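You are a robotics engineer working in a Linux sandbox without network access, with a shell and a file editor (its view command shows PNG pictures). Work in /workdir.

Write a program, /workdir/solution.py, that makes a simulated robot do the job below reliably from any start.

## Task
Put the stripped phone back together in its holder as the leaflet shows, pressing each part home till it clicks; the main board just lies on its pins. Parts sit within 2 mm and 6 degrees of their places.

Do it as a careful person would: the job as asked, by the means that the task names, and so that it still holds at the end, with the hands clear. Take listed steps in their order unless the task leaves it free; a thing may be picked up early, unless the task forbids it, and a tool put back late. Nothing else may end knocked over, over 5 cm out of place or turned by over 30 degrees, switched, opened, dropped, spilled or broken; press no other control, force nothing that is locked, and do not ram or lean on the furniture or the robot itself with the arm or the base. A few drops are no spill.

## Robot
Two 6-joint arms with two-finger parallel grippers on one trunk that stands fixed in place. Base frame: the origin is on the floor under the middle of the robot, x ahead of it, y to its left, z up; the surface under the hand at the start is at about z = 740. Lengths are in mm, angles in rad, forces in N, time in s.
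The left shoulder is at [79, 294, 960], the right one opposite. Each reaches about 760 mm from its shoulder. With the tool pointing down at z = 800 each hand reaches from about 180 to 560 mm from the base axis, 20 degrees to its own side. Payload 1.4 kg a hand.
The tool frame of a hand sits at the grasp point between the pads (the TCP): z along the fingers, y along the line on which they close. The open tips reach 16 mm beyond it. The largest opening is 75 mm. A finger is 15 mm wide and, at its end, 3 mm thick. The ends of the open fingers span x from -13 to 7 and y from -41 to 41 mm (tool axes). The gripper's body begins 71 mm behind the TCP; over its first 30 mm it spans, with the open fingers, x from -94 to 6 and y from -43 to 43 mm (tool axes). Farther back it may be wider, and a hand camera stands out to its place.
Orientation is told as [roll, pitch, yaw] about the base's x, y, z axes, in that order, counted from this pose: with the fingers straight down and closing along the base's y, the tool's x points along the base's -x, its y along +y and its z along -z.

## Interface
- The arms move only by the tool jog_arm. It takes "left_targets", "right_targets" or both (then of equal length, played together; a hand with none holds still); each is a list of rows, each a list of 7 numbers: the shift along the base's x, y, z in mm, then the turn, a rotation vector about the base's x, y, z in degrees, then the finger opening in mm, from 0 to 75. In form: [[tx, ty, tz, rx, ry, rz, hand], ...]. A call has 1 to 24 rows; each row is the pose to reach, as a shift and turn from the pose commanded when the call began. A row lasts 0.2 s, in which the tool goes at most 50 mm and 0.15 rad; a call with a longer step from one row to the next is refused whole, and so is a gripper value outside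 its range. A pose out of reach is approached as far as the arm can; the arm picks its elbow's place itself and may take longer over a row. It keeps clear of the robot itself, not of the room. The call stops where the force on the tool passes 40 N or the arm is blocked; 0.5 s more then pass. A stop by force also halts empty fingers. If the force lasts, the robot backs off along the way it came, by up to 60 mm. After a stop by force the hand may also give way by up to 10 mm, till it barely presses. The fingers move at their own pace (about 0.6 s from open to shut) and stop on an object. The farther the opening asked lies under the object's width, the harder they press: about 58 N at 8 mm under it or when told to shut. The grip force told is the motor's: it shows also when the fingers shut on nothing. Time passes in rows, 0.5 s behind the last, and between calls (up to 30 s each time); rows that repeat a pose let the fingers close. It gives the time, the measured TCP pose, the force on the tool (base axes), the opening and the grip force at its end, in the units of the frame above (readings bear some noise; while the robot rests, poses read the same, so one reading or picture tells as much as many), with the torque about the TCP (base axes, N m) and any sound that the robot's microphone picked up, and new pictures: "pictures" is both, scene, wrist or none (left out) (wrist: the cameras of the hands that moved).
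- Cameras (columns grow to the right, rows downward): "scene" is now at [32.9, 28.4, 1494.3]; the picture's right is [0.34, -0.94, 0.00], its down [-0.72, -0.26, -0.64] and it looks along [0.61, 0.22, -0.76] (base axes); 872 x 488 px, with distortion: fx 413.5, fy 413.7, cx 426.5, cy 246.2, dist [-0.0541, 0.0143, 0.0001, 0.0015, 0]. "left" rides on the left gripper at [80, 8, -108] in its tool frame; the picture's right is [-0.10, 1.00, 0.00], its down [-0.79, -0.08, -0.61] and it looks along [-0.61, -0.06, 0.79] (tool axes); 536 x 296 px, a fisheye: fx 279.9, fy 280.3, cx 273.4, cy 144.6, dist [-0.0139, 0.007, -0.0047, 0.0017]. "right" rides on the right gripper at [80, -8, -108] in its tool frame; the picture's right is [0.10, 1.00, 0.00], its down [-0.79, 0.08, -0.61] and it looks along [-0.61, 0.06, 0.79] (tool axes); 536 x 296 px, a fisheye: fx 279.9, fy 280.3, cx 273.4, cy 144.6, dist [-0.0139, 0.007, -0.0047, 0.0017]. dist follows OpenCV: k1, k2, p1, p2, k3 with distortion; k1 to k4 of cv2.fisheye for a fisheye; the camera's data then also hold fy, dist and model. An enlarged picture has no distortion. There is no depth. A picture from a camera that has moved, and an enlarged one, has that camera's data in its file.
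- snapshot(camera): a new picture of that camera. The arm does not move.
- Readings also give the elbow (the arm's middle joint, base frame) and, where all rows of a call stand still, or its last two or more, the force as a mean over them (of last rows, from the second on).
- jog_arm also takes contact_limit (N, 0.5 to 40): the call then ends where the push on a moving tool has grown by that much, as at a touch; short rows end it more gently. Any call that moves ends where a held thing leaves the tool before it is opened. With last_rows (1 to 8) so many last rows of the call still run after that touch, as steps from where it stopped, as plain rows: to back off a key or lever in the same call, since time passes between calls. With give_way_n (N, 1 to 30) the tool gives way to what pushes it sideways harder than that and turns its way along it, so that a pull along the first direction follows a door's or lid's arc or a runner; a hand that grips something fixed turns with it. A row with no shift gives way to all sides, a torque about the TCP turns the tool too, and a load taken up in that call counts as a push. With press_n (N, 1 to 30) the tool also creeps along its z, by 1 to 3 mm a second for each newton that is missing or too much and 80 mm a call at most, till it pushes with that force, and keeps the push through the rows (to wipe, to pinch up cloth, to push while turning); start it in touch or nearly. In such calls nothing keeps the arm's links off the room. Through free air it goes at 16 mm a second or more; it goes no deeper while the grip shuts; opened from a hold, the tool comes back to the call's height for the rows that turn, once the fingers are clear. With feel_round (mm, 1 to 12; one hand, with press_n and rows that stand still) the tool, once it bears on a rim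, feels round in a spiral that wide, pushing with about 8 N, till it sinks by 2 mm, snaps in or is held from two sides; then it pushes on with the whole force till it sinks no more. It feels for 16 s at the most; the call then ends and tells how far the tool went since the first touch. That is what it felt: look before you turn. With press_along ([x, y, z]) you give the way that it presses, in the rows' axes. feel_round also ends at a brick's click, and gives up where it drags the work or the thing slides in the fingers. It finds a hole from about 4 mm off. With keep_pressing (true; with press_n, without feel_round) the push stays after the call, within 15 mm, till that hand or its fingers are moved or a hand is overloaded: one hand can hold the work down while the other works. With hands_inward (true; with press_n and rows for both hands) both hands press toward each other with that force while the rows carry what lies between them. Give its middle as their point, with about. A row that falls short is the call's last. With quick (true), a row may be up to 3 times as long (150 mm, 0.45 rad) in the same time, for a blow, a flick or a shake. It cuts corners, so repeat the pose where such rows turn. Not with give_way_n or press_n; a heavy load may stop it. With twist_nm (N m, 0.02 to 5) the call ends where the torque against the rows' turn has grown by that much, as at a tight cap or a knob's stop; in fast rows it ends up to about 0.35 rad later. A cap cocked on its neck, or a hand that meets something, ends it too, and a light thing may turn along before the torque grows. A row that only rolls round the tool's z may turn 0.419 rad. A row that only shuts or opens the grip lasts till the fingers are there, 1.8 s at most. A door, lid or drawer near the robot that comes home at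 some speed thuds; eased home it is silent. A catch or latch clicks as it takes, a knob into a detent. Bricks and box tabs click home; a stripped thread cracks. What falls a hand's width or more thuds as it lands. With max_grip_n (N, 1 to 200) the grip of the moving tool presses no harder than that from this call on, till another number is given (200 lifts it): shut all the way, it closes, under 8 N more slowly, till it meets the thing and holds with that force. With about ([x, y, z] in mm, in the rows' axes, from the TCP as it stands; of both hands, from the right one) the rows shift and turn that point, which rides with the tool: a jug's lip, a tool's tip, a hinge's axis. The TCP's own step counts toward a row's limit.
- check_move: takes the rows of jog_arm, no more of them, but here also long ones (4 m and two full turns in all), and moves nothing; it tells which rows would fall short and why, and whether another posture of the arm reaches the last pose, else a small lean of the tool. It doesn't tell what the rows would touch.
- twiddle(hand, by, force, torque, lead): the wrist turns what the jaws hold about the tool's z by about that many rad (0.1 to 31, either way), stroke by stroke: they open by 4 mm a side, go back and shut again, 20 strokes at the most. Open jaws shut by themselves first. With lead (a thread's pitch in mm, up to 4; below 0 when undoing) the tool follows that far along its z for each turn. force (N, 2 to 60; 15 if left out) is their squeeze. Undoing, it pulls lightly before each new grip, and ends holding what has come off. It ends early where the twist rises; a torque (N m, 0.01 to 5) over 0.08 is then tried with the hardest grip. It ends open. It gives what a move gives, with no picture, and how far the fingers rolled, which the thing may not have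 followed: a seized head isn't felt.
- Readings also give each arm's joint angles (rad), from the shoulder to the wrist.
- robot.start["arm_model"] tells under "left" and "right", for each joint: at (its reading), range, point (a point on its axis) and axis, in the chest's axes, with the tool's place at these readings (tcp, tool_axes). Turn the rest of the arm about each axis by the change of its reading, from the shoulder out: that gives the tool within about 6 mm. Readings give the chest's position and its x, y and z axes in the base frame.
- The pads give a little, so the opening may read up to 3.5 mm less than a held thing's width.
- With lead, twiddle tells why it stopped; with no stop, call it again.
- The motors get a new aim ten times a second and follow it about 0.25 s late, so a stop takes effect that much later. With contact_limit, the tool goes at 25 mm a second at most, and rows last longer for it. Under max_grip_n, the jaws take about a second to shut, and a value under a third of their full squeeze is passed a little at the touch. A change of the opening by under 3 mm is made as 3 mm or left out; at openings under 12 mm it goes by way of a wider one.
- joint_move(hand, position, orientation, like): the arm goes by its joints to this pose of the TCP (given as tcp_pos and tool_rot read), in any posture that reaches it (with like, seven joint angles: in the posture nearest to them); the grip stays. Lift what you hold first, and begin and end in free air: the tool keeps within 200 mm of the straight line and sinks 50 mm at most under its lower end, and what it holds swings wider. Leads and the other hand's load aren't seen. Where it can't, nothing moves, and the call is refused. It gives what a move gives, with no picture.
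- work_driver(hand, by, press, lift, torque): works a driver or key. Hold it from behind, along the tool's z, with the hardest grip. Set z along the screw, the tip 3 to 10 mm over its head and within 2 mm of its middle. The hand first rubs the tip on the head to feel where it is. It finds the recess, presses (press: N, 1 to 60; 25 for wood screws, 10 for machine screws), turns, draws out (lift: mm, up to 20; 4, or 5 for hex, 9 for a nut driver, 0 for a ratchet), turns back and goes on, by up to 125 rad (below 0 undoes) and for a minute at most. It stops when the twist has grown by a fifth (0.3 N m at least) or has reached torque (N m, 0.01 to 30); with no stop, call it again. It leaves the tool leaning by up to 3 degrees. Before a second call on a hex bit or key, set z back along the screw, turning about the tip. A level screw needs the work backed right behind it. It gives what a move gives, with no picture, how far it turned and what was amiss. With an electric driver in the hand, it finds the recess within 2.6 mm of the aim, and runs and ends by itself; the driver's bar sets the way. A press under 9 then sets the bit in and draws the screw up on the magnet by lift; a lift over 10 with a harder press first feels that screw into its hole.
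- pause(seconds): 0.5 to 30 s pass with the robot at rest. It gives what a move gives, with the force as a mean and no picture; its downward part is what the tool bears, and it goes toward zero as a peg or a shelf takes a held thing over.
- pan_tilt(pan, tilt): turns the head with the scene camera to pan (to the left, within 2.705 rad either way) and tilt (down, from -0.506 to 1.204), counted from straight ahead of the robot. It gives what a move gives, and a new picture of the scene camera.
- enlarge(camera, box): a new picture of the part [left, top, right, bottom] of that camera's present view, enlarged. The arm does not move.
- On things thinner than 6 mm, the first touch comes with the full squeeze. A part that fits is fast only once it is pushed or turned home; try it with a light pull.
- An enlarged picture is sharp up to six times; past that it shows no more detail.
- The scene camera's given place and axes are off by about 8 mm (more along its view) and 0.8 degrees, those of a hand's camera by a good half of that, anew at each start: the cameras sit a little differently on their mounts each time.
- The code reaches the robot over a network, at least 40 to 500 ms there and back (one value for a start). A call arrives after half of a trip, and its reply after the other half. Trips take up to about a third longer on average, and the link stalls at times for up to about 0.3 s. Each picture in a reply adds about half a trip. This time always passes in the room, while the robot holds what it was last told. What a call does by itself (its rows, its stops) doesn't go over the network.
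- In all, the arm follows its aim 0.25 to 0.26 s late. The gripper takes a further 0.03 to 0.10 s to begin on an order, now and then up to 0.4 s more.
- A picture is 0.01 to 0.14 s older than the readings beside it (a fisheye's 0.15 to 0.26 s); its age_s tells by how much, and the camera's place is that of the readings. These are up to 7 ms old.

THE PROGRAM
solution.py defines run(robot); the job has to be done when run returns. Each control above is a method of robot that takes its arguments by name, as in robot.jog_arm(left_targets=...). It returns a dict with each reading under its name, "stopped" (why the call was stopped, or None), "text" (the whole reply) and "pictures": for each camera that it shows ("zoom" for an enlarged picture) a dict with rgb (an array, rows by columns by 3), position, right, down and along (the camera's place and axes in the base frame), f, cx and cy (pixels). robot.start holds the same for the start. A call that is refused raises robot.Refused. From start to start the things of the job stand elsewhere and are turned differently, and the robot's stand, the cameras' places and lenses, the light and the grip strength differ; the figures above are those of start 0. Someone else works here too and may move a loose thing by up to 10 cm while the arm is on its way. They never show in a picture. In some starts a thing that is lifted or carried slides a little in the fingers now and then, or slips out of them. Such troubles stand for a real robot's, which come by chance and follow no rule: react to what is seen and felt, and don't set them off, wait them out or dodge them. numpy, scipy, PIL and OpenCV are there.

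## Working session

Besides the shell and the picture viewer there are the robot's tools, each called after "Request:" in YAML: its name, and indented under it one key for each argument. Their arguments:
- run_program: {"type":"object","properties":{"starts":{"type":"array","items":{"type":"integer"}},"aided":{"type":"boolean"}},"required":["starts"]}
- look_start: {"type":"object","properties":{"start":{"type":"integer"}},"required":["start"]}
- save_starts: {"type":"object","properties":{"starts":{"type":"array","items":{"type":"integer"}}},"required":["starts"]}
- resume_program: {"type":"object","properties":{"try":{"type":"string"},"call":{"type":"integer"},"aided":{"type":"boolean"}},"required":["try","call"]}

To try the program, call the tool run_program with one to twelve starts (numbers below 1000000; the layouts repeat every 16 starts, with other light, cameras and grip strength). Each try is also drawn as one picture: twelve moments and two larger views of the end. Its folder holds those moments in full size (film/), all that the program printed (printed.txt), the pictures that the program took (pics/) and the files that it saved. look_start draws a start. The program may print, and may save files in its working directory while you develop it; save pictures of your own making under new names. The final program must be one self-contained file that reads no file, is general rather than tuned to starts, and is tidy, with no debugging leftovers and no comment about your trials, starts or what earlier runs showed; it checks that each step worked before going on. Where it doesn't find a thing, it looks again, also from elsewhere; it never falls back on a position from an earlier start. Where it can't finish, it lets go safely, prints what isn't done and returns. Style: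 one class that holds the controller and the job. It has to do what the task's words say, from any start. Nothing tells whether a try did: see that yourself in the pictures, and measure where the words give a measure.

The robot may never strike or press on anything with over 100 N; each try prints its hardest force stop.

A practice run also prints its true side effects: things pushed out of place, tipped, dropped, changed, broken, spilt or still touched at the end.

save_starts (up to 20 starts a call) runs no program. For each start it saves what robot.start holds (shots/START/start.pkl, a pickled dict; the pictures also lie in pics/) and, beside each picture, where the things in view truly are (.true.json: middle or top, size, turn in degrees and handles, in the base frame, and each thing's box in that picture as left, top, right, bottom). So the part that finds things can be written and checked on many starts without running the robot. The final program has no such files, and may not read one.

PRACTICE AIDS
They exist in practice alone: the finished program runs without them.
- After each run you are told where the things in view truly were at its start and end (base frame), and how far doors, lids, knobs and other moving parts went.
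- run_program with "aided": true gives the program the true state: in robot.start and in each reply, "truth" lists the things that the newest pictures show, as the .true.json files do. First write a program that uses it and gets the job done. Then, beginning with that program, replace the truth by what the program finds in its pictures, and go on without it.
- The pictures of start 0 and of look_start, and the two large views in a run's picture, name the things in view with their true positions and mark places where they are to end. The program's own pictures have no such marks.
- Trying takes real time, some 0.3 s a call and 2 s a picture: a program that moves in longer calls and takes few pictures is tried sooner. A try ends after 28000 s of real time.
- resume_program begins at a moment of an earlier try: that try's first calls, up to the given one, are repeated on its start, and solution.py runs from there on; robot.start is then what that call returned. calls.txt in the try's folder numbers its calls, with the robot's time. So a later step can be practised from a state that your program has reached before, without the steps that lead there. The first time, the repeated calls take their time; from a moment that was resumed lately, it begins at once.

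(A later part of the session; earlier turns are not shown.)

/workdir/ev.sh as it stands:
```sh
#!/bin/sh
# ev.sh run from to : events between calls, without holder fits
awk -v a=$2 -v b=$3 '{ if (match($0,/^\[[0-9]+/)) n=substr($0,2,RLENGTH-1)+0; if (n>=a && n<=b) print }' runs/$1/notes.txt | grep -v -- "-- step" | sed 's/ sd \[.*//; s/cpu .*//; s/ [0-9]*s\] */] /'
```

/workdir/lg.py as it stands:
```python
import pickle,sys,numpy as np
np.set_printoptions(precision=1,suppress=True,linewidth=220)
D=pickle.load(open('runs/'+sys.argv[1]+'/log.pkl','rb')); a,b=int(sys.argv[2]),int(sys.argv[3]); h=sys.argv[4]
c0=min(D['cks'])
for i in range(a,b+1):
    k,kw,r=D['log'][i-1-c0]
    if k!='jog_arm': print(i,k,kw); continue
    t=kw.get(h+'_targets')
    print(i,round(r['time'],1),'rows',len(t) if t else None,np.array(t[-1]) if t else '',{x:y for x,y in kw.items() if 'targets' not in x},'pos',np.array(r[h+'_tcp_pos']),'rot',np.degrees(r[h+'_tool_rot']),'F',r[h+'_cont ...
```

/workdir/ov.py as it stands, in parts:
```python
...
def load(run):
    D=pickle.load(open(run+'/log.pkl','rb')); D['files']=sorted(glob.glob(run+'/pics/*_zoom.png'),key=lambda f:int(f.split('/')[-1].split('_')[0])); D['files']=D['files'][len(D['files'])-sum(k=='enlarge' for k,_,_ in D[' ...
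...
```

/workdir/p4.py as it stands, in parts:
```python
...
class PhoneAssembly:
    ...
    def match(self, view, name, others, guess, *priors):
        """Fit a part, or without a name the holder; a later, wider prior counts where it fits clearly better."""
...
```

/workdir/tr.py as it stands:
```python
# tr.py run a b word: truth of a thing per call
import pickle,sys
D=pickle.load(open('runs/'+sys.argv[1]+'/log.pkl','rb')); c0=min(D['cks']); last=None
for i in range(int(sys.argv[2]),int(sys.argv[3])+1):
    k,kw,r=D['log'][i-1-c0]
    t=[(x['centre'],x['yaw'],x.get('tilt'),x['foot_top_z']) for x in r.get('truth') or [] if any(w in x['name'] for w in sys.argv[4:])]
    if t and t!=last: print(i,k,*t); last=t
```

```bash
cd /workdir && grep "=====" runs/029_start63/printed.txt | sort -s -k4,4 | cut -c1-170
```

```text
[82 166s] ===== deep [0.0 -0.4 -0.1 0.4 -0.1 -0.8] [(44.4, 0, 758.0), (17.8, 1, 759.0), (17.4, 1, 759.0)] ([535.0, 80.0, 756.0] -60.00)
[132 260s] ===== deep [-1.1 -0.6 -0.0 0.9 -0.3 -0.9] [(44.4, 0, 758.0), (17.8, 1, 758.0), (17.4, 1, 758.0)] ([537.0, 80.0, 756.0] -58.00)
[189 363s] ===== deep [1.5 -0.3 -0.5 -2.1 2.6 1.1] [(44.4, 0, 758.0), (17.8, 1, 760.0), (17.4, 1, 760.0)] ([537.0, 79.0, 758.0] -57.00)
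[243 460s] ===== deep [0.6 0.1 0.1 -0.4 0.6 0.3] [(44.4, 0, 758.0), (17.8, 4, 760.0), (17.4, 4, 760.0)] ([537.0, 79.0, 757.0] -58.00)
[301 563s] ===== deep [-0.5 -0.0 0.1 -2.3 3.4 1.6] [(44.4, 0, 758.0), (17.8, 0, 758.0), (17.4, 0, 758.0)] ([537.0, 79.0, 756.0] -57.00)
[357 664s] ===== deep [1.6 -0.5 0.2 -2.8 3.4 1.3] [(44.4, 0, 758.0), (17.8, 3, 759.0), (17.4, 3, 759.0)] ([535.0, 78.0, 757.0] -57.00)
[410 759s] ===== deep [0.3 0.1 0.5 -3.9 4.4 2.3] [(44.4, 0, 758.0), (17.8, 2, 759.0), (17.4, 2, 759.0)] ([535.0, 78.0, 757.0] -55.00)
[461 852s] ===== deep [1.1 -0.3 0.2 -3.7 3.8 1.3] [(44.0, 0, 758.0), (17.8, 3, 759.0), (17.4, 3, 759.0)] ([534.0, 79.0, 756.0] -58.00)
[68 139s] ===== n1 [-0.3 -0.1 0.7 -1.6 -1.5 0.4] [(56.2, 0, 758.0), (30.0, 2, 759.0), (29.2, 2, 759.0)] ([535.0, 80.0, 757.0] -59.00)
[116 231s] ===== n1 [0.1 -0.6 -0.5 -2.9 -2.0 -0.6] [(56.2, 0, 758.0), (30.0, 2, 759.0), (29.2, 2, 759.0)] ([537.0, 79.0, 757.0] -58.00)
[174 335s] ===== n1 [1.0 -1.3 0.4 -3.3 -2.3 -0.6] [(56.2, 0, 758.0), (30.0, 1, 759.0), (29.2, 1, 759.0)] ([537.0, 80.0, 757.0] -58.00)
[228 433s] ===== n1 [0.9 -1.1 0.6 -2.9 -1.8 0.1] [(56.2, 0, 758.0), (30.0, 0, 758.0), (29.2, 0, 758.0)] ([537.0, 79.0, 756.0] -58.00)
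[285 535s] ===== n1 [-0.7 0.7 0.2 -0.2 -0.7 -0.3] [(56.2, 0, 758.0), (30.0, 1, 759.0), (29.2, 1, 759.0)] ([537.0, 79.0, 757.0] -58.00)
[343 638s] ===== n1 [0.7 0.2 1.0 -3.7 -2.4 -1.3] [(56.2, 0, 758.0), (30.0, 0, 758.0), (29.2, 1, 758.0)] ([537.0, 79.0, 756.0] -58.00)
[395 731s] ===== n1 [-0.1 -0.4 0.3 -1.2 -0.9 -0.5] [(56.2, 0, 758.0), (30.0, 0, 759.0), (29.2, 0, 759.0)] ([535.0, 78.0, 757.0] -58.00)
[449 828s] ===== n1 [-0.4 0.4 0.2 -4.7 -3.0 -0.5] [(56.2, 0, 758.0), (29.6, 6, 761.0), (29.2, 6, 761.0)] ([534.0, 79.0, 758.0] -59.00)
[57 118s] ===== n3 [-0.4 -0.8 -0.4 0.2 -0.2 -0.1] [(56.2, 0, 758.0), (30.0, 2, 759.0), (29.2, 2, 759.0)] ([535.0, 80.0, 757.0] -59.00)
[105 210s] ===== n3 [-0.7 0.5 -0.0 -0.7 -1.4 -0.3] [(56.2, 0, 758.0), (30.0, 1, 759.0), (29.2, 1, 759.0)] ([536.0, 79.0, 757.0] -59.00)
[161 312s] ===== n3 [0.4 -0.6 -0.0 -2.3 -1.4 0.2] [(56.2, 0, 758.0), (30.0, 1, 759.0), (29.2, 1, 759.0)] ([537.0, 80.0, 757.0] -58.00)
[215 409s] ===== n3 [0.1 -0.7 -0.6 -1.2 -0.7 0.2] [(56.2, 0, 758.0), (30.0, 1, 759.0), (29.2, 1, 759.0)] ([537.0, 79.0, 757.0] -58.00)
[273 513s] ===== n3 [-0.2 0.3 -0.3 -1.6 -1.7 -0.0] [(56.2, 0, 758.0), (30.0, 2, 759.0), (29.2, 2, 759.0)] ([537.0, 80.0, 757.0] -58.00)
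[331 616s] ===== n3 [0.1 -0.4 0.2 -5.6 -2.9 -0.9] [(56.2, 0, 758.0), (30.0, 3, 760.0), (29.2, 3, 760.0)] ([537.0, 79.0, 757.0] -59.00)
[384 711s] ===== n3 [-0.6 -0.4 -0.2 -0.6 -0.7 0.3] [(56.2, 0, 758.0), (30.0, 0, 759.0), (29.2, 0, 759.0)] ([535.0, 78.0, 757.0] -58.00)
[435 804s] ===== n3 [-1.6 -0.1 -0.2 0.5 -0.7 0.9] [(56.2, 0, 758.0), (30.0, 1, 759.0), (29.2, 1, 759.0)] ([534.0, 78.0, 757.0] -59.00)
[44 96s] ===== n7 [0.5 -0.8 -0.2 -0.7 -1.9 -0.6] [(55.9, 0, 758.0), (29.6, 4, 760.0), (29.2, 4, 760.0)] ([535.0, 80.0, 757.0] -59.00)
[94 190s] ===== n7 [0.8 0.9 0.4 -0.0 -1.2 0.1] [(56.2, 0, 758.0), (29.6, 6, 761.0), (29.2, 6, 761.0)] ([536.0, 79.0, 758.0] -60.00)
[147 287s] ===== n7 [0.3 -1.1 -0.3 0.2 -0.0 -0.3] [(56.2, 0, 758.0), (29.6, 0, 759.0), (29.2, 0, 759.0)] ([537.0, 79.0, 757.0] -58.00)
[202 387s] ===== n7 [0.9 -0.8 0.5 -2.4 -1.5 -0.7] [(56.2, 0, 758.0), (29.6, 0, 758.0), (29.2, 0, 758.0)] ([537.0, 79.0, 756.0] -58.00)
[259 490s] ===== n7 [0.2 0.0 0.2 1.7 -0.3 0.1] [(56.2, 0, 758.0), (29.6, 0, 759.0), (29.2, 0, 759.0)] ([537.0, 79.0, 757.0] -58.00)
[318 593s] ===== n7 [0.1 -1.4 0.0 -1.3 -1.7 0.0] [(56.2, 0, 758.0), (29.6, 1, 759.0), (29.2, 1, 759.0)] ([537.0, 79.0, 756.0] -58.00)
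[369 687s] ===== n7 [0.7 -1.4 0.3 -2.7 -2.1 -0.7] [(56.2, 0, 758.0), (29.6, 1, 759.0), (29.2, 1, 759.0)] ([535.0, 78.0, 757.0] -58.00)
[425 785s] ===== n7 [-0.5 -0.3 -0.1 -4.7 -3.0 -1.3] [(56.2, 0, 758.0), (29.6, 6, 761.0), (29.2, 6, 761.0)] ([534.0, 78.0, 758.0] -59.00)
```

```bash
cd /workdir && ./ev.sh 027_start59 240 371 | grep -v "fit#.* H " | cut -c1-170; ./ev.sh 027_start57 75 210 | grep -v "fit#.* H " | cut -c1-170
```

```text
[243] lined 5 [1.2 0.9 0.0 2.8 1.9 0.1]
[245] gripped [(47.1, 6.8), (46.8, 19.6)] [1.1 1.0 0.0 2.8 1.9 0.1]
[248] fit#55 main board 0.94 78 [0.0 0.3 0.9 -0.5 -5.2 0.3]
[252] fit#56 main board 0.89 117 [0.0 0.2 1.0 -0.4 -5.4 0.1]
[252] seen [-2.3 6.8 27.1 -1.6 -6.3 0.6] (true [564.0, -24.0, 808.0] -90.00 7 [803.0, 813.0])
[256] lined 4 [1.1 2.6 7.8 0.8 -1.2 0.1]
[257] fit#58 main board 0.89 74 [-0.0 -0.1 0.0 -0.6 0.0 -0.1]
[257] seen [2.0 2.1 11.8 0.2 -1.2 -0.2] (true [560.0, -27.0, 793.0] -90.00 2 [790.0, 796.0])
[263] lined 6 [0.7 1.4 4.8 -0.2 -0.5 0.3]
[264] down [-1.2 0.8 2.9 -0.6 0.1 0.3] [-9.3, 7.3, 6.0]
[266] fit#60 main board 0.96 67 [-0.0 -0.1 0.1 -0.4 0.1 -0.1]
[266] seen [-0.4 1.0 5.0 -0.2 0.2 0.2] (true [559.0, -24.0, 786.0] -90.00 1 [784.0, 789.0])
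[270] fit#62 main board WIDE 0.61 46 [-0.4 0.3 -3.4 -8.2 -5.3 13.8]
[270] INSPECTED [-0.8 1.2 -2.4 -8.1 -5.3 14.0] (7.61 5.82) (true [551.0, -25.0, 782.0] -69.00 0 [780.0, 784.0])
[270] PLAN main board right 0 42 9.44 from [-0.8 29.2 0.0 -8.1 -5.3 14.0] to [0.0 28.0 2.4 0.0 0.0 0.0] 
[276] fit#63 main board 0.44 132 [-1.3 -5.5 1.7 1.2 2.5 6.6]
[277] fit#64 main board 0.98 121 [-0.9 -8.5 2.0 8.0 3.7 6.4]
[277] fit#65 main board 0.98 122 [0.1 -4.7 3.2 -0.9 0.1 -1.4]
[277] fit#66 main board 0.00 0 [-0.0 -0.0 0.0 -0.0 0.0 -0.0]
[277] fit#67 main board 0.39 90 [-4.9 0.3 0.5 -5.4 3.3 -6.3]
[277] fit#68 main board 0.98 122 [-0.0 -0.1 0.1 -0.0 0.0 0.1]
[281] lined 4 [-0.1 2.1 5.2 -5.8 -2.4 -2.8]
[281] lined 0 [-0.1 2.1 5.2 -5.8 -2.4 -2.8]
[303] lined 22 [-1.2 2.1 2.3 -6.4 1.3 0.8]
[305] gripped [(47.7, 6.9), (47.2, 18.9)] [-0.9 2.1 2.3 -6.3 1.2 0.8]
[308] fit#70 main board 0.73 92 [0.4 -0.9 0.2 -1.2 -2.6 1.5]
[308] seen [-1.0 2.4 19.2 6.0 -1.8 1.6] (true [559.0, -24.0, 801.0] -85.00 7 [797.0, 805.0])
[314] lined 6 [-0.5 0.3 4.3 3.9 0.8 0.1]
[315] fit#72 main board WIDE 0.95 88 [0.4 -2.1 0.7 -1.9 -1.4 4.4]
[319] fit#73 main board 0.66 122 [0.4 -1.1 0.3 -1.3 -1.9 2.6]
[319] seen [-2.2 3.7 22.6 5.2 2.3 0.9] (true [560.0, -22.0, 804.0] -87.00 6 [800.0, 808.0])
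[324] lined 5 [-0.7 1.8 6.7 3.4 1.1 0.2]
[325] down [0.9 0.6 2.0 2.7 0.7 0.2] [-8.7, -6.2, 5.5]
[327] fit#75 main board 0.72 80 [0.4 -0.8 0.6 -0.2 -2.5 0.7]
[327] seen [-0.0 0.8 3.7 3.9 0.4 -1.8] (true [557.0, -25.0, 785.0] -88.00 4 [782.0, 789.0])
[330] fit#77 main board WIDE 0.95 87 [0.4 -2.0 1.0 -1.8 -0.8 4.2]
[333] fit#78 main board 0.65 123 [0.4 -1.0 0.6 -1.4 -1.2 2.6]
[333] seen [-2.5 3.8 17.2 4.1 2.2 0.2] (true [561.0, -22.0, 799.0] -88.00 5 [795.0, 803.0])
[336] lined 3 [-1.1 1.5 5.8 3.3 1.8 0.3]
[337] down [0.8 0.2 2.1 2.7 1.3 0.2] [-6.2, -3.7, 5.9]
[339] fit#80 main board 0.70 81 [0.3 -0.3 0.7 0.5 -2.2 0.8]
[339] seen [-0.3 1.4 3.5 4.6 0.6 -1.7] (true [557.0, -25.0, 785.0] -88.00 4 [782.0, 789.0])
[342] fit#82 main board WIDE 0.93 87 [0.4 -2.2 1.2 -1.8 -0.4 4.3]
[345] fit#83 main board WIDE 0.77 122 [0.3 -1.9 1.1 -1.7 -0.3 4.3]
[345] seen [-2.6 3.4 18.2 3.8 3.0 2.0] (true [561.0, -22.0, 799.0] -88.00 5 [795.0, 803.0])
[350] lined 5 [-1.1 2.2 7.2 4.4 1.6 0.5]
[351] down [-0.7 2.6 2.6 4.3 1.0 0.4] [-9.0, -5.3, 7.6]
[353] fit#85 main board 0.82 67 [-0.1 -0.3 1.1 -8.6 -0.2 0.1]
[353] seen [-2.3 2.4 4.9 -4.2 1.0 0.6] (true [560.0, -23.0, 786.0] -90.00 5 [783.0, 790.0])
[356] fit#87 main board WIDE 0.82 71 [-0.1 -0.2 1.1 -10.4 0.3 0.0]
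[356] seen [-3.0 3.1 8.5 -5.6 1.5 0.7] (true [561.0, -22.0, 790.0] -90.00 4 [786.0, 793.0])
[363] lined 7 [-0.8 0.7 3.8 -3.7 -0.5 -0.4]
[364] down [0.9 0.6 0.9 -3.8 -1.1 -0.7] [-5.1, -3.6, 7.5]
[366] fit#89 main board 0.59 74 [-0.1 -0.1 1.8 -3.6 -0.9 0.1]
[366] seen [-0.3 0.7 2.8 3.1 -1.9 -0.6] (true [559.0, -25.0, 784.0] -91.00 3 [781.0, 786.0])
[370] fit#91 main board 0.73 78 [0.1 -0.1 -1.0 -0.5 0.4 0.1]
[370] INSPECTED [-0.2 0.6 -0.0 -0.5 0.4 -0.6] (0.88 0.28) (true [558.0, -25.0, 781.0] -90.00 0 [779.0, 783.0])
[370] PLAN shield left 0 34 0.80 from [-104.4 6.0 -22.5 -0.0 -0.0 30.0] to [0.0 28.0 4.0 0.0 0.0 0.0] 
[75] PLAN camera left 0 38 0.89 from [-104.5 64.6 -22.5 -0.0 0.0 -15.0] to [-15.0 51.0 0.0 0.0 0.0 0.0] 
[80] fit#16 camera 0.78 146 [-1.2 1.4 -1.2 -0.4 0.3 -3.0]
[82] lined 2 [1.6 3.4 13.8 1.8 -0.2 1.7]
[85] lined 3 [0.7 -0.7 -0.4 0.5 0.6 1.0]
[87] gripped [(17.4, 6.9), (17.0, 18.1)] [1.0 -0.6 -0.3 0.5 0.6 0.9]
[90] fit#18 camera 0.76 96 [0.1 -0.0 0.6 -0.2 -0.3 -0.7]
[90] seen [4.4 1.6 15.7 -0.1 -1.1 -1.6] (true [582.0, -14.0, 797.0] -92.00 1 [793.0, 801.0])
[94] lined 4 [1.3 2.8 9.8 -0.0 -0.7 -0.7]
[95] fit#20 camera 0.77 96 [0.1 0.1 0.5 0.6 -0.3 -0.3]
[95] seen [2.1 2.5 12.1 0.7 -0.8 -0.4] (true [582.0, -12.0, 793.0] -91.00 1 [789.0, 797.0])
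[100] lined 5 [0.9 0.8 3.8 0.7 -0.2 -0.1]
[101] down [-0.7 1.5 0.2 0.8 0.5 -0.0] [-5.0, 2.3, 7.3]
[103] fit#22 camera 0.94 94 [0.0 -0.0 0.5 -0.5 0.0 -0.5]
[103] seen [0.1 1.5 2.0 -0.2 0.8 -0.4] (true [582.0, -10.0, 783.0] -90.00 1 [779.0, 787.0])
[107] fit#24 camera 0.83 92 [0.0 -0.1 0.6 0.7 0.1 -0.3]
[107] seen [1.1 2.9 6.9 1.4 0.6 -0.2] (true [583.0, -11.0, 788.0] -90.00 1 [784.0, 792.0])
[115] lined 8 [0.6 1.7 5.5 0.9 1.0 -1.0]
[116] down [-0.2 0.7 0.1 0.6 1.4 -1.1] [-5.6, 4.2, 7.2]
[118] fit#26 camera 0.89 94 [0.1 0.0 0.5 -0.5 -0.1 -0.3]
[118] seen [0.2 1.3 2.0 -0.4 1.1 -1.1] (true [582.0, -10.0, 783.0] -91.00 1 [779.0, 787.0])
[121] fit#28 camera 0.67 97 [0.1 0.6 1.0 5.2 -1.0 0.1]
[121] seen [1.7 1.6 7.1 5.5 0.3 -0.5] (true [582.0, -11.0, 787.0] -91.00 1 [783.0, 791.0])
[129] lined 8 [0.7 0.8 3.9 4.4 -2.4 -0.1]
[130] down [-1.0 1.7 0.9 4.5 -1.5 -0.1] [-12.4, 7.8, 6.9]
[132] fit#30 camera 0.87 95 [0.1 0.0 0.5 -0.4 -0.1 -0.6]
[132] seen [0.3 1.5 2.3 -1.0 -0.8 -1.2] (true [582.0, -10.0, 783.0] -91.00 1 [779.0, 787.0])
[135] fit#32 camera 0.76 99 [0.0 0.5 1.0 5.4 0.4 -0.2]
[135] seen [0.2 2.1 7.6 5.1 -0.5 -0.8] (true [582.0, -10.0, 788.0] -91.00 1 [784.0, 792.0])
[141] lined 6 [1.3 1.1 5.0 4.9 -0.6 -1.3]
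[142] down [0.0 1.1 0.7 4.7 0.4 -1.4] [-10.6, 6.6, 6.9]
[144] fit#34 camera 0.93 94 [0.1 0.0 0.5 -0.4 -0.1 -0.3]
[144] seen [0.5 1.3 2.1 -0.9 0.0 -1.6] (true [582.0, -10.0, 783.0] -92.00 0 [779.0, 787.0])
With the camera: it does not find its guides.
[149] fit#36 camera 0.90 97 [0.1 -0.1 0.5 0.2 -0.1 -0.3]
[149] seen [1.4 2.6 17.7 0.7 -1.1 -0.6] (true [583.0, -11.0, 799.0] -91.00 2 [795.0, 803.0])
[152] lined 3 [0.4 1.8 5.9 0.0 -0.8 -1.2]
[153] fit#38 camera 0.79 95 [0.0 -0.0 0.5 0.4 0.1 0.1]
[153] seen [0.8 1.7 7.8 0.4 -0.7 -1.2] (true [581.0, -12.0, 789.0] -91.00 1 [785.0, 793.0])
[153] lined 0 [0.8 1.7 5.3 0.4 -0.7 -1.2]
[154] down [-1.2 1.1 -0.2 0.1 0.2 -1.2] [-6.3, 4.4, 6.2]
[156] fit#40 camera 0.94 93 [0.1 -0.0 0.5 -0.5 -0.1 -0.4]
[156] seen [0.2 1.4 2.1 -0.7 -0.0 -1.6] (true [582.0, -10.0, 783.0] -91.00 0 [779.0, 787.0])
[159] fit#42 camera 0.74 98 [0.2 0.5 0.9 4.6 -0.4 -0.4]
[159] seen [1.6 1.7 7.4 4.6 -0.3 -1.5] (true [583.0, -11.0, 788.0] -91.00 1 [784.0, 792.0])
[167] lined 8 [0.6 1.6 5.9 4.0 -2.2 0.6]
[168] down [-0.7 1.4 0.9 3.8 -1.4 0.6] [-10.2, 6.9, 8.6]
[170] fit#44 camera 0.91 91 [0.0 0.0 0.5 -0.4 0.1 -0.1]
[170] seen [0.1 1.6 2.3 -1.0 -1.0 0.6] (true [582.0, -10.0, 783.0] -90.00 2 [779.0, 788.0])
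[174] fit#46 camera 0.73 98 [0.2 0.3 0.5 1.5 -0.4 -0.5]
[174] seen [0.7 1.9 8.1 1.3 -1.8 0.2] (true [582.0, -11.0, 789.0] -90.00 2 [785.0, 793.0])
[177] lined 3 [0.8 1.2 4.8 1.2 -1.6 -0.2]
[178] down [-0.7 1.3 0.2 1.1 -0.9 -0.2] [-9.9, 6.3, 6.8]
[180] fit#48 camera 0.84 94 [-0.0 -0.1 0.4 -0.8 0.6 -0.1]
[180] seen [0.5 1.6 3.5 -1.0 -0.0 0.0] (true [583.0, -11.0, 786.0] -90.00 1 [782.0, 790.0])
[183] fit#50 camera 0.85 96 [0.1 0.1 0.5 -0.1 -0.3 -0.4]
[183] seen [1.4 2.8 5.3 -0.1 -1.1 -0.2] (true [583.0, -11.0, 786.0] -90.00 1 [782.0, 790.0])
[192] lined 9 [0.6 0.8 4.2 0.1 -1.6 -0.2]
[193] down [-1.0 1.7 0.6 0.1 -1.0 -0.3] [-7.1, 5.2, 6.8]
[195] fit#52 camera 0.85 93 [0.1 -0.1 0.5 -0.9 0.3 -0.0]
[195] seen [0.3 1.2 2.4 -0.5 -0.3 -0.0] (true [582.0, -10.0, 783.0] -90.00 1 [779.0, 787.0])
[201] fit#54 camera 0.74 96 [-0.5 -0.4 -0.1 -2.7 0.6 -1.7]
[201] INSPECTED [-0.0 0.0 1.2 -2.7 0.6 -1.8] (0.35 1.64) (true [581.0, -10.0, 782.0] -92.00 0 [778.0, 786.0])
[206] lined 4 [1.4 1.4 6.7 1.3 0.2 -3.2]
[207] down [0.1 0.2 -1.3 0.9 0.6 -3.1] [-4.9, 4.0, 6.9]
[208] HEARD snap
[208] force [-9.51, 5.89, 19.16] [-1, 142, 50, 79, -42, 2]
[210] PLAN charging port right 0 10 0.25 from [108.5 9.3 -22.5 -0.0 0.0 -67.5] to [0.0 -52.0 0.0 0.0 0.0 0.0] 
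```

```bash
cd /workdir && for r in runs/027_start* runs/026_start* runs/024_start*; do f=$r/notes.txt; [ -f $f ] || f=$r/printed.txt; awk '/PLAN/{p=($0 ~ /PLAN main board/)} p&&/  seen/{s=$0} p&&/  down/{d=$0} p&&/(INSPECTED|not to be seen in its seat)/{print FILENAME, s, "=>", $0; s="(press)"}' $f | sed 's#runs/##; s#/[a-z]*.txt##; s/ [0-9]*s\] */] /g; s/INSPECTED//'; done | cut -c1-230
```

```text
027_start52 [274] seen [-0.5 0.4 3.6 -2.1 2.2 0.6] (true [558.0, -24.0, 785.0] -89.00 2 [783.0, 788.0]) => [279]  [0.1 0.3 -0.0 -1.0 0.3 -0.4] (0.45 0.36) (true [558.0, -25.0, 781.0] -90.00 0 [779.0, 783.0])
027_start53 [282] seen [0.1 0.8 3.4 -2.5 1.3 0.2] (true [559.0, -25.0, 785.0] -90.00 2 [782.0, 787.0]) => [287]  [0.2 0.4 -0.1 -1.0 0.3 -0.5] (0.63 0.42) (true [558.0, -25.0, 781.0] -90.00 0 [779.0, 783.0])
027_start54 [335] seen [0.6 0.6 3.5 -1.1 0.5 -0.4] (true [559.0, -26.0, 785.0] -90.00 0 [783.0, 787.0]) => [340]  [0.1 0.1 -0.0 -0.7 0.1 -0.6] (0.39 0.19) (true [558.0, -25.0, 781.0] -90.00 0 [779.0, 783.0])
027_start55 [277] seen [-0.2 0.7 3.1 -1.6 1.0 -0.1] (true [559.0, -24.0, 784.0] -90.00 1 [782.0, 787.0]) => [282]  [-0.4 0.5 -0.0 -0.9 0.5 0.3] (0.63 0.40) (true [558.0, -24.0, 781.0] -90.00 0 [779.0, 783.0])
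027_start56 [257] seen [-0.1 0.5 1.5 0.8 0.6 0.3] (true [559.0, -25.0, 783.0] -89.00 2 [780.0, 785.0]) => [261]  [-0.1 0.6 0.0 -1.0 0.4 -0.0] (0.66 0.41) (true [559.0, -25.0, 781.0] -90.00 0 [779.0, 783.0])
027_start57 [391] seen [-0.1 -0.1 4.1 -1.6 1.4 -0.2] (true [558.0, -25.0, 786.0] -90.00 1 [783.0, 788.0]) => [395]  [-0.1 0.0 0.2 -0.9 0.2 0.1] (0.09 0.47) (true [559.0, -25.0, 781.0] -90.00 0 [779.0, 783.0])
027_start58 [280] seen [-0.3 0.3 3.3 -0.1 1.2 -0.3] (true [559.0, -24.0, 784.0] -90.00 1 [782.0, 787.0]) => [287]  [-0.6 0.4 3.2 -0.6 2.6 2.1] (1.25 4.43) (true [558.0, -24.0, 785.0] -88.00 2 [782.0, 788.0])
027_start58 (press) => With the main board: it is not to be seen in its seat.
027_start58 [444] seen [0.0 0.1 2.4 0.6 -0.7 -1.0] (true [558.0, -24.0, 784.0] -89.00 1 [781.0, 786.0]) => [448]  [-0.1 0.2 -0.1 0.1 0.5 -0.3] (0.29 0.37) (true [558.0, -24.0, 781.0] -89.00 0 [779.0, 783.0])
027_start59 [266] seen [-0.4 1.0 5.0 -0.2 0.2 0.2] (true [559.0, -24.0, 786.0] -90.00 1 [784.0, 789.0]) => [270]  [-0.8 1.2 -2.4 -8.1 -5.3 14.0] (7.61 5.82) (true [551.0, -25.0, 782.0] -69.00 0 [780.0, 784.0])
027_start59 [366] seen [-0.3 0.7 2.8 3.1 -1.9 -0.6] (true [559.0, -25.0, 784.0] -91.00 3 [781.0, 786.0]) => [370]  [-0.2 0.6 -0.0 -0.5 0.4 -0.6] (0.88 0.28) (true [558.0, -25.0, 781.0] -90.00 0 [779.0, 783.0])
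027_start60 [306] seen [1.1 0.5 4.3 -0.5 0.5 -0.3] (true [559.0, -26.0, 786.0] -90.00 0 [784.0, 788.0]) => [310]  [-0.1 0.2 -0.0 -1.2 0.1 0.1] (0.25 0.30) (true [558.0, -25.0, 781.0] -90.00 0 [779.0, 783.0])
027_start61 [294] seen [0.2 0.2 5.0 -3.7 1.1 -0.5] (true [558.0, -25.0, 786.0] -90.00 3 [783.0, 789.0]) => [298]  [0.3 0.4 0.1 -1.0 0.3 -0.2] (0.55 0.42) (true [558.0, -25.0, 781.0] -90.00 0 [779.0, 783.0])
027_start62 [278] seen [-0.1 0.8 6.6 -0.7 0.4 0.2] (true [558.0, -75.0, 788.0] -90.00 0 [786.0, 790.0]) => [283]  [-0.1 0.4 -0.2 -1.0 0.1 0.1] (0.40 0.45) (true [558.0, -75.0, 781.0] -90.00 0 [779.0, 783.0])
027_start63 [285] seen [1.0 1.3 4.3 -0.1 -0.9 -0.2] (true [559.0, -26.0, 786.0] -90.00 2 [783.0, 788.0]) => [290]  [-0.2 0.5 -0.2 -1.0 0.4 -0.5] (0.73 0.61) (true [558.0, -25.0, 781.0] -90.00 0 [779.0, 783.0])
026_start44 [277] seen [0.2 0.6 3.1 -1.0 -0.6 -0.2] (true [559.0, -25.0, 784.0] -89.00 1 [782.0, 787.0]) => [283]  [0.3 0.3 -0.1 -0.5 0.3 -0.6] (0.53 0.27) (true [558.0, -25.0, 781.0] -90.00 0 [779.0, 783.0])
026_start45 [257] seen [0.5 0.8 3.3 -0.2 -0.6 0.2] (true [559.0, -26.0, 785.0] -90.00 1 [782.0, 787.0]) => [261]  [-0.2 0.6 -0.1 -1.0 0.4 -0.8] (0.99 0.46) (true [558.0, -25.0, 781.0] -91.00 0 [779.0, 783.0])
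026_start46 [756] seen [-0.6 -0.8 5.2 -0.6 -1.0 -0.5] (true [558.0, -74.0, 787.0] -91.00 2 [784.0, 789.0]) => [760]  [0.3 0.1 0.2 -1.4 0.3 0.4] (0.37 0.62) (true [559.0, -75.0, 781.0] -90.00 0 [779.0, 783.0])
026_start47 [485] seen [0.4 0.5 5.3 1.1 -0.9 -0.3] (true [559.0, -25.0, 787.0] -90.00 2 [784.0, 790.0]) => [489]  [-0.2 0.6 -0.0 -1.2 0.4 -0.4] (0.72 0.43) (true [559.0, -25.0, 781.0] -90.00 0 [779.0, 783.0])
026_start48 [278] seen [0.3 0.4 3.0 -1.8 0.5 -0.2] (true [559.0, -25.0, 784.0] -90.00 1 [782.0, 786.0]) => [282]  [0.4 0.6 0.1 -0.2 0.3 -0.3] (0.69 0.23) (true [558.0, -25.0, 781.0] -90.00 0 [779.0, 783.0])
026_start49 [400] seen [0.4 0.6 2.2 -0.2 0.3 -0.3] (true [558.0, -25.0, 784.0] -90.00 0 [782.0, 786.0]) => [406]  [0.4 -0.0 -0.0 -0.2 0.3 -0.3] (0.48 0.19) (true [558.0, -25.0, 781.0] -90.00 0 [779.0, 783.0])
026_start51 [596] seen [0.2 1.1 1.6 7.8 -0.0 -0.2] (true [559.0, -25.0, 783.0] -90.00 8 [779.0, 786.0]) => [601]  [0.3 0.4 -0.0 -0.4 0.5 -0.1] (0.44 0.32) (true [559.0, -25.0, 781.0] -90.00 0 [779.0, 783.0])
024_start20 [268] seen [0.4 0.6 1.9 -2.1 -0.6 0.0] (true [558.0, -25.0, 783.0] -90.00 1 [781.0, 786.0]) => [273]  [0.4 0.8 -0.0 -1.2 0.2 -0.2] (0.86 0.35) (true [558.0, -25.0, 781.0] -90.00 0 [779.0, 783.0])
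024_start26 [872] seen [0.8 0.7 3.6 -0.3 0.2 -0.3] (true [558.0, -26.0, 785.0] -90.00 1 [783.0, 787.0]) => [877]  [-0.2 0.8 -0.2 -1.1 0.4 -0.2] (0.94 0.52) (true [559.0, -25.0, 781.0] -90.00 0 [779.0, 783.0])
024_start30 [371] seen [0.1 -0.2 4.6 -3.6 -0.4 0.1] (true [558.0, -75.0, 786.0] -90.00 3 [783.0, 788.0]) => [376]  [0.1 -0.1 0.1 -1.4 0.1 -0.0] (0.16 0.41) (true [558.0, -75.0, 781.0] -90.00 0 [779.0, 783.0])
024_start31 [728] seen [-0.1 0.4 3.3 -0.1 -0.7 -0.5] (true [559.0, -25.0, 784.0] -90.00 1 [782.0, 787.0]) => [733]  [-0.1 0.5 0.1 -0.6 -0.0 0.1] (0.54 0.25) (true [559.0, -25.0, 781.0] -90.00 0 [779.0, 783.0])
```

```bash
cd /workdir && grep -l "left the tool" runs/*/notes.txt runs/*/printed.txt 2>/dev/null | while read f; do echo $f; grep -n "left the tool" $f | cut -c1-150; done; ./ev.sh 027_start61 381 420 | grep -v "fit#.* H " | cut -c1-200; python3 tr.py 027_start61 385 410 cover; python3 lg.py 027_start61 390 400 left | cut -c1-260
```

```text
runs/022_start0/notes.txt
82:[130 197s] STOPPED stopped in row 4 (left hand): the held thing left the tool; the commanded pose is now the measured one [22.1, 12.0]
runs/022_start14/notes.txt
116:[204 380s] STOPPED stopped in row 3 (right hand): the held thing left the tool; the commanded pose is now the measured one [11.9, 20.2]
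397:[558 1043s] STOPPED stopped in row 4 (right hand): the held thing left the tool; the commanded pose is now the measured one [11.9, 0.0]
runs/024_start17/notes.txt
34:[61 126s] STOPPED stopped in row 5 (right hand): the held thing left the tool; the commanded pose is now the measured one [75.1, 0.0]
runs/024_start24/notes.txt
51:[83 204s] STOPPED stopped in row 6 (right hand): the held thing left the tool; the commanded pose is now the measured one [33.8, 0.3]
runs/024_start31/notes.txt
504:[830 1036s] STOPPED stopped in row 4 (right hand): the held thing left the tool; the commanded pose is now the measured one [60.5, 0.0]
runs/026_start46/notes.txt
507:[819 1114s] STOPPED stopped in row 6 (right hand): the held thing left the tool; the commanded pose is now the measured one [30.9, 0.0]
runs/026_start49/notes.txt
273:[422 589s] STOPPED stopped in row 3 (left hand): the held thing left the tool; the commanded pose is now the measured one [4.1, 4.6]
runs/027_start61/notes.txt
243:[395 604s] STOPPED stopped in row 6 (left hand): the held thing left the tool; the commanded pose is now the measured one [41.9, 57.0]
runs/021_start1/printed.txt
218:[313 550s] STOPPED stopped in row 3 (left hand): the held thing left the tool; the commanded pose is now the measured one [52.0, 4.4]
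runs/022_start0/printed.txt
82:[130 197s] STOPPED stopped in row 4 (left hand): the held thing left the tool; the commanded pose is now the measured one [22.1, 12.0]
runs/022_start14/printed.txt
116:[204 380s] STOPPED stopped in row 3 (right hand): the held thing left the tool; the commanded pose is now the measured one [11.9, 20.2]
397:[558 1043s] STOPPED stopped in row 4 (right hand): the held thing left the tool; the commanded pose is now the measured one [11.9, 0.0]
runs/024_start17/printed.txt
34:[61 126s] STOPPED stopped in row 5 (right hand): the held thing left the tool; the commanded pose is now the measured one [75.1, 0.0]
runs/024_start24/printed.txt
51:[83 204s] STOPPED stopped in row 6 (right hand): the held thing left the tool; the commanded pose is now the measured one [33.8, 0.3]
runs/024_start31/printed.txt
504:[830 1036s] STOPPED stopped in row 4 (right hand): the held thing left the tool; the commanded pose is now the measured one [60.5, 0.0]
runs/026_start46/printed.txt
507:[819 1114s] STOPPED stopped in row 6 (right hand): the held thing left the tool; the commanded pose is now the measured one [30.9, 0.0]
runs/026_start49/printed.txt
273:[422 589s] STOPPED stopped in row 3 (left hand): the held thing left the tool; the commanded pose is now the measured one [4.1, 4.6]
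runs/028_start63/printed.txt
20:[82 162s] STOPPED stopped in row 4 (left hand): the held thing left the tool; the commanded pose is now the measured one [28.9, 75.1]
[381] PLAN back cover left 180 10 0.59 from [-205.0 42.5 -30.5 -0.0 0.0 172.5] to [-220.0 40.0 -30.5 -0.0 -0.0 -100.0] 
[385] fit#82 back cover 0.96 286 [3.5 3.4 -2.1 0.3 -0.1 0.0]
[389] lined 4 [2.1 8.4 20.5 1.6 0.4 -0.3]
[392] lined 3 [0.5 -0.6 -0.5 0.4 1.1 -0.3]
[394] gripped [(57.8, 7.3), (57.4, 21.2)] [0.9 -0.6 -0.4 0.4 1.0 -0.3]
[395] STOPPED stopped in row 6 (left hand): the held thing left the tool; the commanded pose is now the measured one [41.9, 57.0]
With the back cover: it has slipped out of the fingers.
[403] FOUND back cover [-186.6 63.2 -30.0 -0.0 -0.0 -172.5] (true [594.0, 165.0, 751.0] 101.00 0 [746.0, 756.0])
[403] PLAN back cover left 180 14 1.86 from [-186.6 63.2 -30.0 -0.0 -0.0 -172.5] to [-200.0 40.0 -30.5 -0.0 -0.0 -100.0] 
[406] fit#84 back cover 0.51 224 [2.6 -1.4 -3.0 0.3 2.4 1.9]
[406] fit#85 back cover 0.88 218 [-3.4 -3.2 -2.4 0.0 -0.3 -3.9]
[406] fit#86 back cover 0.34 231 [-0.6 -0.0 -2.4 0.5 -5.6 3.7]
[406] fit#87 back cover 0.52 230 [0.3 -1.3 -2.8 -0.5 4.8 -3.9]
[406] fit#88 back cover 0.88 216 [-0.0 -0.0 -0.0 0.0 0.0 -0.0]
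[410] lined 4 [3.8 4.0 13.5 1.3 -0.4 -0.6]
[415] lined 5 [-0.7 0.0 1.2 0.9 0.4 0.7]
[417] gripped [(57.6, 8.9), (57.3, 21.5)] [-0.6 0.1 1.2 0.9 0.4 0.7]
385 enlarge ([572.0, 181.0, 751.0], 83.0, 0, [746.0, 756.0])
393 jog_arm ([572.0, 182.0, 751.0], 82.0, 0, [746.0, 756.0])
395 jog_arm ([594.0, 165.0, 751.0], 101.0, 0, [746.0, 756.0])
390 596.6 rows 4 [ -8.4   3.2 -20.4   0.7   1.1   0.2  75. ] {} pos [554.4 179.8 767.7] rot [  1.8 -10.8  -7.8] F [4.7, -1.0, -0.2] open 75.0 0.1   real 1.8
391 597.6 rows 2 [-1.7 -0.6 -0.2 -0.2  0.6 -0.1 75. ] {'quick': True} pos [556.3 179.6 767.7] rot [  2.1 -11.3  -7.9] F [0.3, 0.5, -0.1] open 75.0 0.1   real 1.2
392 598.5 rows 1 [ 1.9 -0.2  0.   0.3 -0.6 -0.  75. ] {} pos [556.3 179.7 767.6] rot [  2.1 -11.3  -7.9] F [-1.3, 0.0, -0.5] open 75.0 0.1   real 0.8
393 601.2 rows 5 [ 0.  0.  0.  0.  0. -0.  0.] {'max_grip_n': 7} pos [556.3 179.3 767.7] rot [  2.  -11.3  -7.9] F [-1.5, 0.3, 0.0] open 57.8 7.3   real 3.6
394 602.5 rows 3 [ 0.  0.  0.  0.  0. -0.  0.] {'max_grip_n': 22} pos [556.3 179.3 767.7] rot [  2.  -11.3  -7.9] F [-1.7, 0.7, 0.9] open 57.4 21.2   real 1.8
395 604.3 rows 20 [18.4 -6.5 17.7 -5.3 -2.9 87.7  0. ] {} pos [575.1 165.8 841.8] rot [ -3.9 -17.5  12.7] F [-1.0, 0.1, -0.3] open 41.9 0.1  stopped in row 6 (left hand): the held thing left the tool; the commanded pose is now the measured one real 2.7
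396 joint_move {'hand': 'left', 'position': [575.1, 165.8, 841.8], 'orientation': [-0.068, -0.305, 0.222], 'like': [0.243, 1.026, 0.0, 0.836, 0.974, 1.646, 0.443]}
397 joint_move {'hand': 'right', 'position': [298.4, -386.8, 974.8], 'orientation': [-0.023, -0.045, -0.003], 'like': [-0.295, 0.042, 0.0, 1.798, 1.251, 1.58, -0.291]}
398 610.3 rows 18 [-277.2  221.6  130.2    2.8   15.6  -11.8    0. ] {} pos [299.4 387.3 974.9] rot [ 1.3 -3.2  0.2] F [-0.3, -1.1, 1.7] open 0.0 44.1   real 3.1
399 611.8 rows None  {} pos [299.4 387.3 974.8] rot [ 1.3 -3.2  0.2] F [-0.2, -0.7, 1.2] open 0.0 43.6   real 1.3
400 pan_tilt {'pan': 0.0, 'tilt': 0.97}
```

```bash
cd /workdir && cat > sl.py <<'EOF'
import pickle,sys,glob,re,numpy as np
NAMES = {'main board': 'main board', 'shield': 'processor shield', 'camera': 'camera unit', 'earpiece': 'earpiece unit', 'charging port': 'charging port unit',
         'loudspeaker': 'loudspeaker unit', 'motor': 'vibration motor', 'battery': 'slim battery', 'back cover': 'back cover'}
for b in sys.argv[1:]:
  for r in sorted(glob.glob(f'runs/{b}_start*')):
    try: D=pickle.load(open(r+'/log.pkl','rb'))
    except Exception: continue
    if 'cks' not in D: continue
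    c0=min(D['cks']); g=''
    for l in open(r+'/notes.txt' if glob.glob(r+'/notes.txt') else r+'/printed.txt'):
        m=re.match(r'\[(\d+) \d+s\] PLAN (.*) (left|right) (\d+) (-?\d+) ',l)
        if m: name=m.group(2)
        if 'gripped' in l: g=l.strip()
        m=re.match(r'\[(\d+) \d+s\] STOPPED.*left the tool',l)
        if m:
            n=int(m.group(1)); print(r[5:],n,name,g)
            last=None
            for i in range(n-2,n+12):
                if i-1-c0>=len(D['log']): break
                k,kw,rr=D['log'][i-1-c0]
                t=[(x['centre'],x['yaw'],x['tilt']) for x in rr.get('truth') or [] if x['name']==NAMES[name]]
                if t and t!=last: print('      ',i,k,*t); last=t
EOF
python3 sl.py 021 022 024 026 027
```

```text
021_start1 313 main board [272 490s]   gripped [(47.6, 6.8), (47.2, 18.6)] [1.6 -0.2 0.9 -0.7 -2.2 -0.8]
       311 enlarge ([559.0, -25.0, 784.0], -89.0, 1)
       312 jog_arm ([559.0, -25.0, 781.0], -89.0, 0)
       320 jog_arm ([559.0, -25.0, 781.0], -90.0, 0)
022_start0 130 camera [84 142s]   gripped [(17.4, 6.1), (17.0, 17.2)] [0.2 -0.3 -0.8 1.2 0.6 0.5]
       128 jog_arm ([582.0, -10.0, 783.0], -91.0, 0)
       129 jog_arm ([582.0, -10.0, 782.0], -91.0, 0)
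       134 jog_arm ([582.0, -10.0, 782.0], -90.0, 1)
       135 jog_arm ([582.0, -10.0, 781.0], -90.0, 3)
       136 jog_arm ([582.0, -10.0, 781.0], -90.0, 2)
       137 jog_arm ([582.0, -10.0, 781.0], -90.0, 0)
022_start14 204 charging port [166 319s]   gripped [(15.5, 8.0), (15.1, 17.3)] [1.8 0.1 -1.6 -2.3 1.7 -0.4]
       202 jog_arm ([479.0, -75.0, 783.0], -90.0, 5)
       203 jog_arm ([479.0, -75.0, 781.0], -90.0, 0)
       210 jog_arm ([478.0, -75.0, 781.0], -90.0, 1)
       211 jog_arm ([478.0, -75.0, 780.0], -90.0, 2)
       212 jog_arm ([478.0, -75.0, 780.0], -90.0, 1)
       213 jog_arm ([479.0, -75.0, 780.0], -90.0, 0)
022_start14 558 shield [557 1040s]   gripped [(30.2, 5.7), (29.5, 17.5)] [4.2 1.2 2.8 7.0 1.9 -0.2]
       556 jog_arm ([567.0, -78.0, 784.0], -81.0, 11)
       558 jog_arm ([558.0, -72.0, 785.0], -91.0, 2)
024_start17 61 earpiece [60 123s]   gripped [(21.1, 4.6), (21.1, 19.6)] [0.5 1.0 1.3 -0.1 1.4 -0.0]
       59 jog_arm ([600.0, -130.0, 757.0], -78.0, 0)
024_start24 83 earpiece [82 201s]   gripped [(21.3, 5.1), (21.1, 18.0)] [0.8 0.7 1.3 -1.4 4.0 0.7]
       81 jog_arm ([600.0, -130.0, 757.0], -78.0, 0)
024_start31 830 shield [816 1020s]   gripped [(29.7, 6.5), (29.3, 20.1)] [-0.1 0.4 0.5 -2.8 3.8 -0.3]
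       828 jog_arm ([560.0, -25.0, 784.0], -90.0, 1)
       830 jog_arm ([564.0, -22.0, 785.0], -84.0, 8)
026_start46 819 shield [818 1111s]   gripped [(29.5, 8.9), (29.4, 17.4)] [-0.4 -0.9 0.2 1.9 0.9 0.2]
       817 jog_arm ([513.0, 4.0, 748.0], -90.0, 0)
       819 jog_arm ([532.0, 11.0, 754.0], -73.0, 28)
026_start49 422 shield [421 587s]   gripped [(29.0, 10.0), (29.0, 19.9)] [-0.8 0.7 0.6 -2.8 -2.1 0.4]
       420 jog_arm ([535.0, 81.0, 758.0], -57.0, 8)
       422 jog_arm ([538.0, 78.0, 757.0], -58.0, 7)
027_start61 395 back cover [394 602s]   gripped [(57.8, 7.3), (57.4, 21.2)] [0.9 -0.6 -0.4 0.4 1.0 -0.3]
       393 jog_arm ([572.0, 182.0, 751.0], 82.0, 0)
       395 jog_arm ([594.0, 165.0, 751.0], 101.0, 0)
```

```bash
cd /workdir && cat ov.py | head -50; cat rf.py | head -30
```

```text
from vt import *
MODELS={'holder':HOLDER.model,'finger':FINGER,'palm':PALM,**{n:p.model for n,p in PARTS.items()}}
JM={():HOLDER.model}
def jm(done):
    if done not in JM: JM[done]=joined([(HOLDER.model,np.eye(4))]+[(PARTS[n].model,PARTS[n].seat) for n in done])
    return JM[done]
def load(run):
    D=pickle.load(open(run+'/log.pkl','rb')); D['files']=sorted(glob.glob(run+'/pics/*_zoom.png'),key=lambda f:int(f.split('/')[-1].split('_')[0])); D['files']=D['files'][len(D['files'])-sum(k=='enlarge' for k,_,_ in D['log']):]; return D
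def parts(D,k):
    f=D['fits'][k]; v=view_of(loadpic(D['files'][f['n']])); M={**MODELS,'holder':jm(f.get('done',()))}; return f,v,M[f['name'] or 'holder'],[(M[a],b) for a,b in f['others']]
if __name__=='__main__':
    D=load(sys.argv[1]); ims=[];lab=[]; sc=float(sys.argv[4]) if len(sys.argv)>4 else 1
    for k in eval(sys.argv[2]):
        if isinstance(k,str): ims.append(overlay(view_of(loadpic(D['files'][int(k)])),[],sc)); lab.append('pic '+k); continue
        f,v,m,o=parts(D,k); ims.append(overlay(v,[outline(v,m,f['place'],o)],sc)); lab.append(f"#{k} pic{f['n']} {f['share']:.2f}")
    sheet(ims,int(sys.argv[3]),'pics/v.png',None,lab)
# refit logged fits with the present models: rf.py run "[fits]" cols scale
from ov import *
D=load(sys.argv[1]); ims=[];lab=[]; sc=float(sys.argv[4]) if len(sys.argv)>4 else 1
for k in eval(sys.argv[2]):
    f,v,m,o=parts(D,k); r=fit(v,lambda p:outline(v,m,p,o),f['guess'],f['prior']); d=twist_of(inv(f['guess'])@r.place)
    print(k,f['name'],'%.2f -> %.2f'%(f['share'],r.share),r.count,twist_of(inv(f['guess'])@f['place'])*[1,1,1,57.3,57.3,57.3],d*[1,1,1,57.3,57.3,57.3],'d2 %.1f'%(d@inv(f['prior'])@d))
    ims.append(overlay(v,[outline(v,m,r.place,o)],sc)); lab.append(f"#{k} {r.share:.2f}")
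sheet(ims,int(sys.argv[3]),'pics/v.png',None,lab)
```

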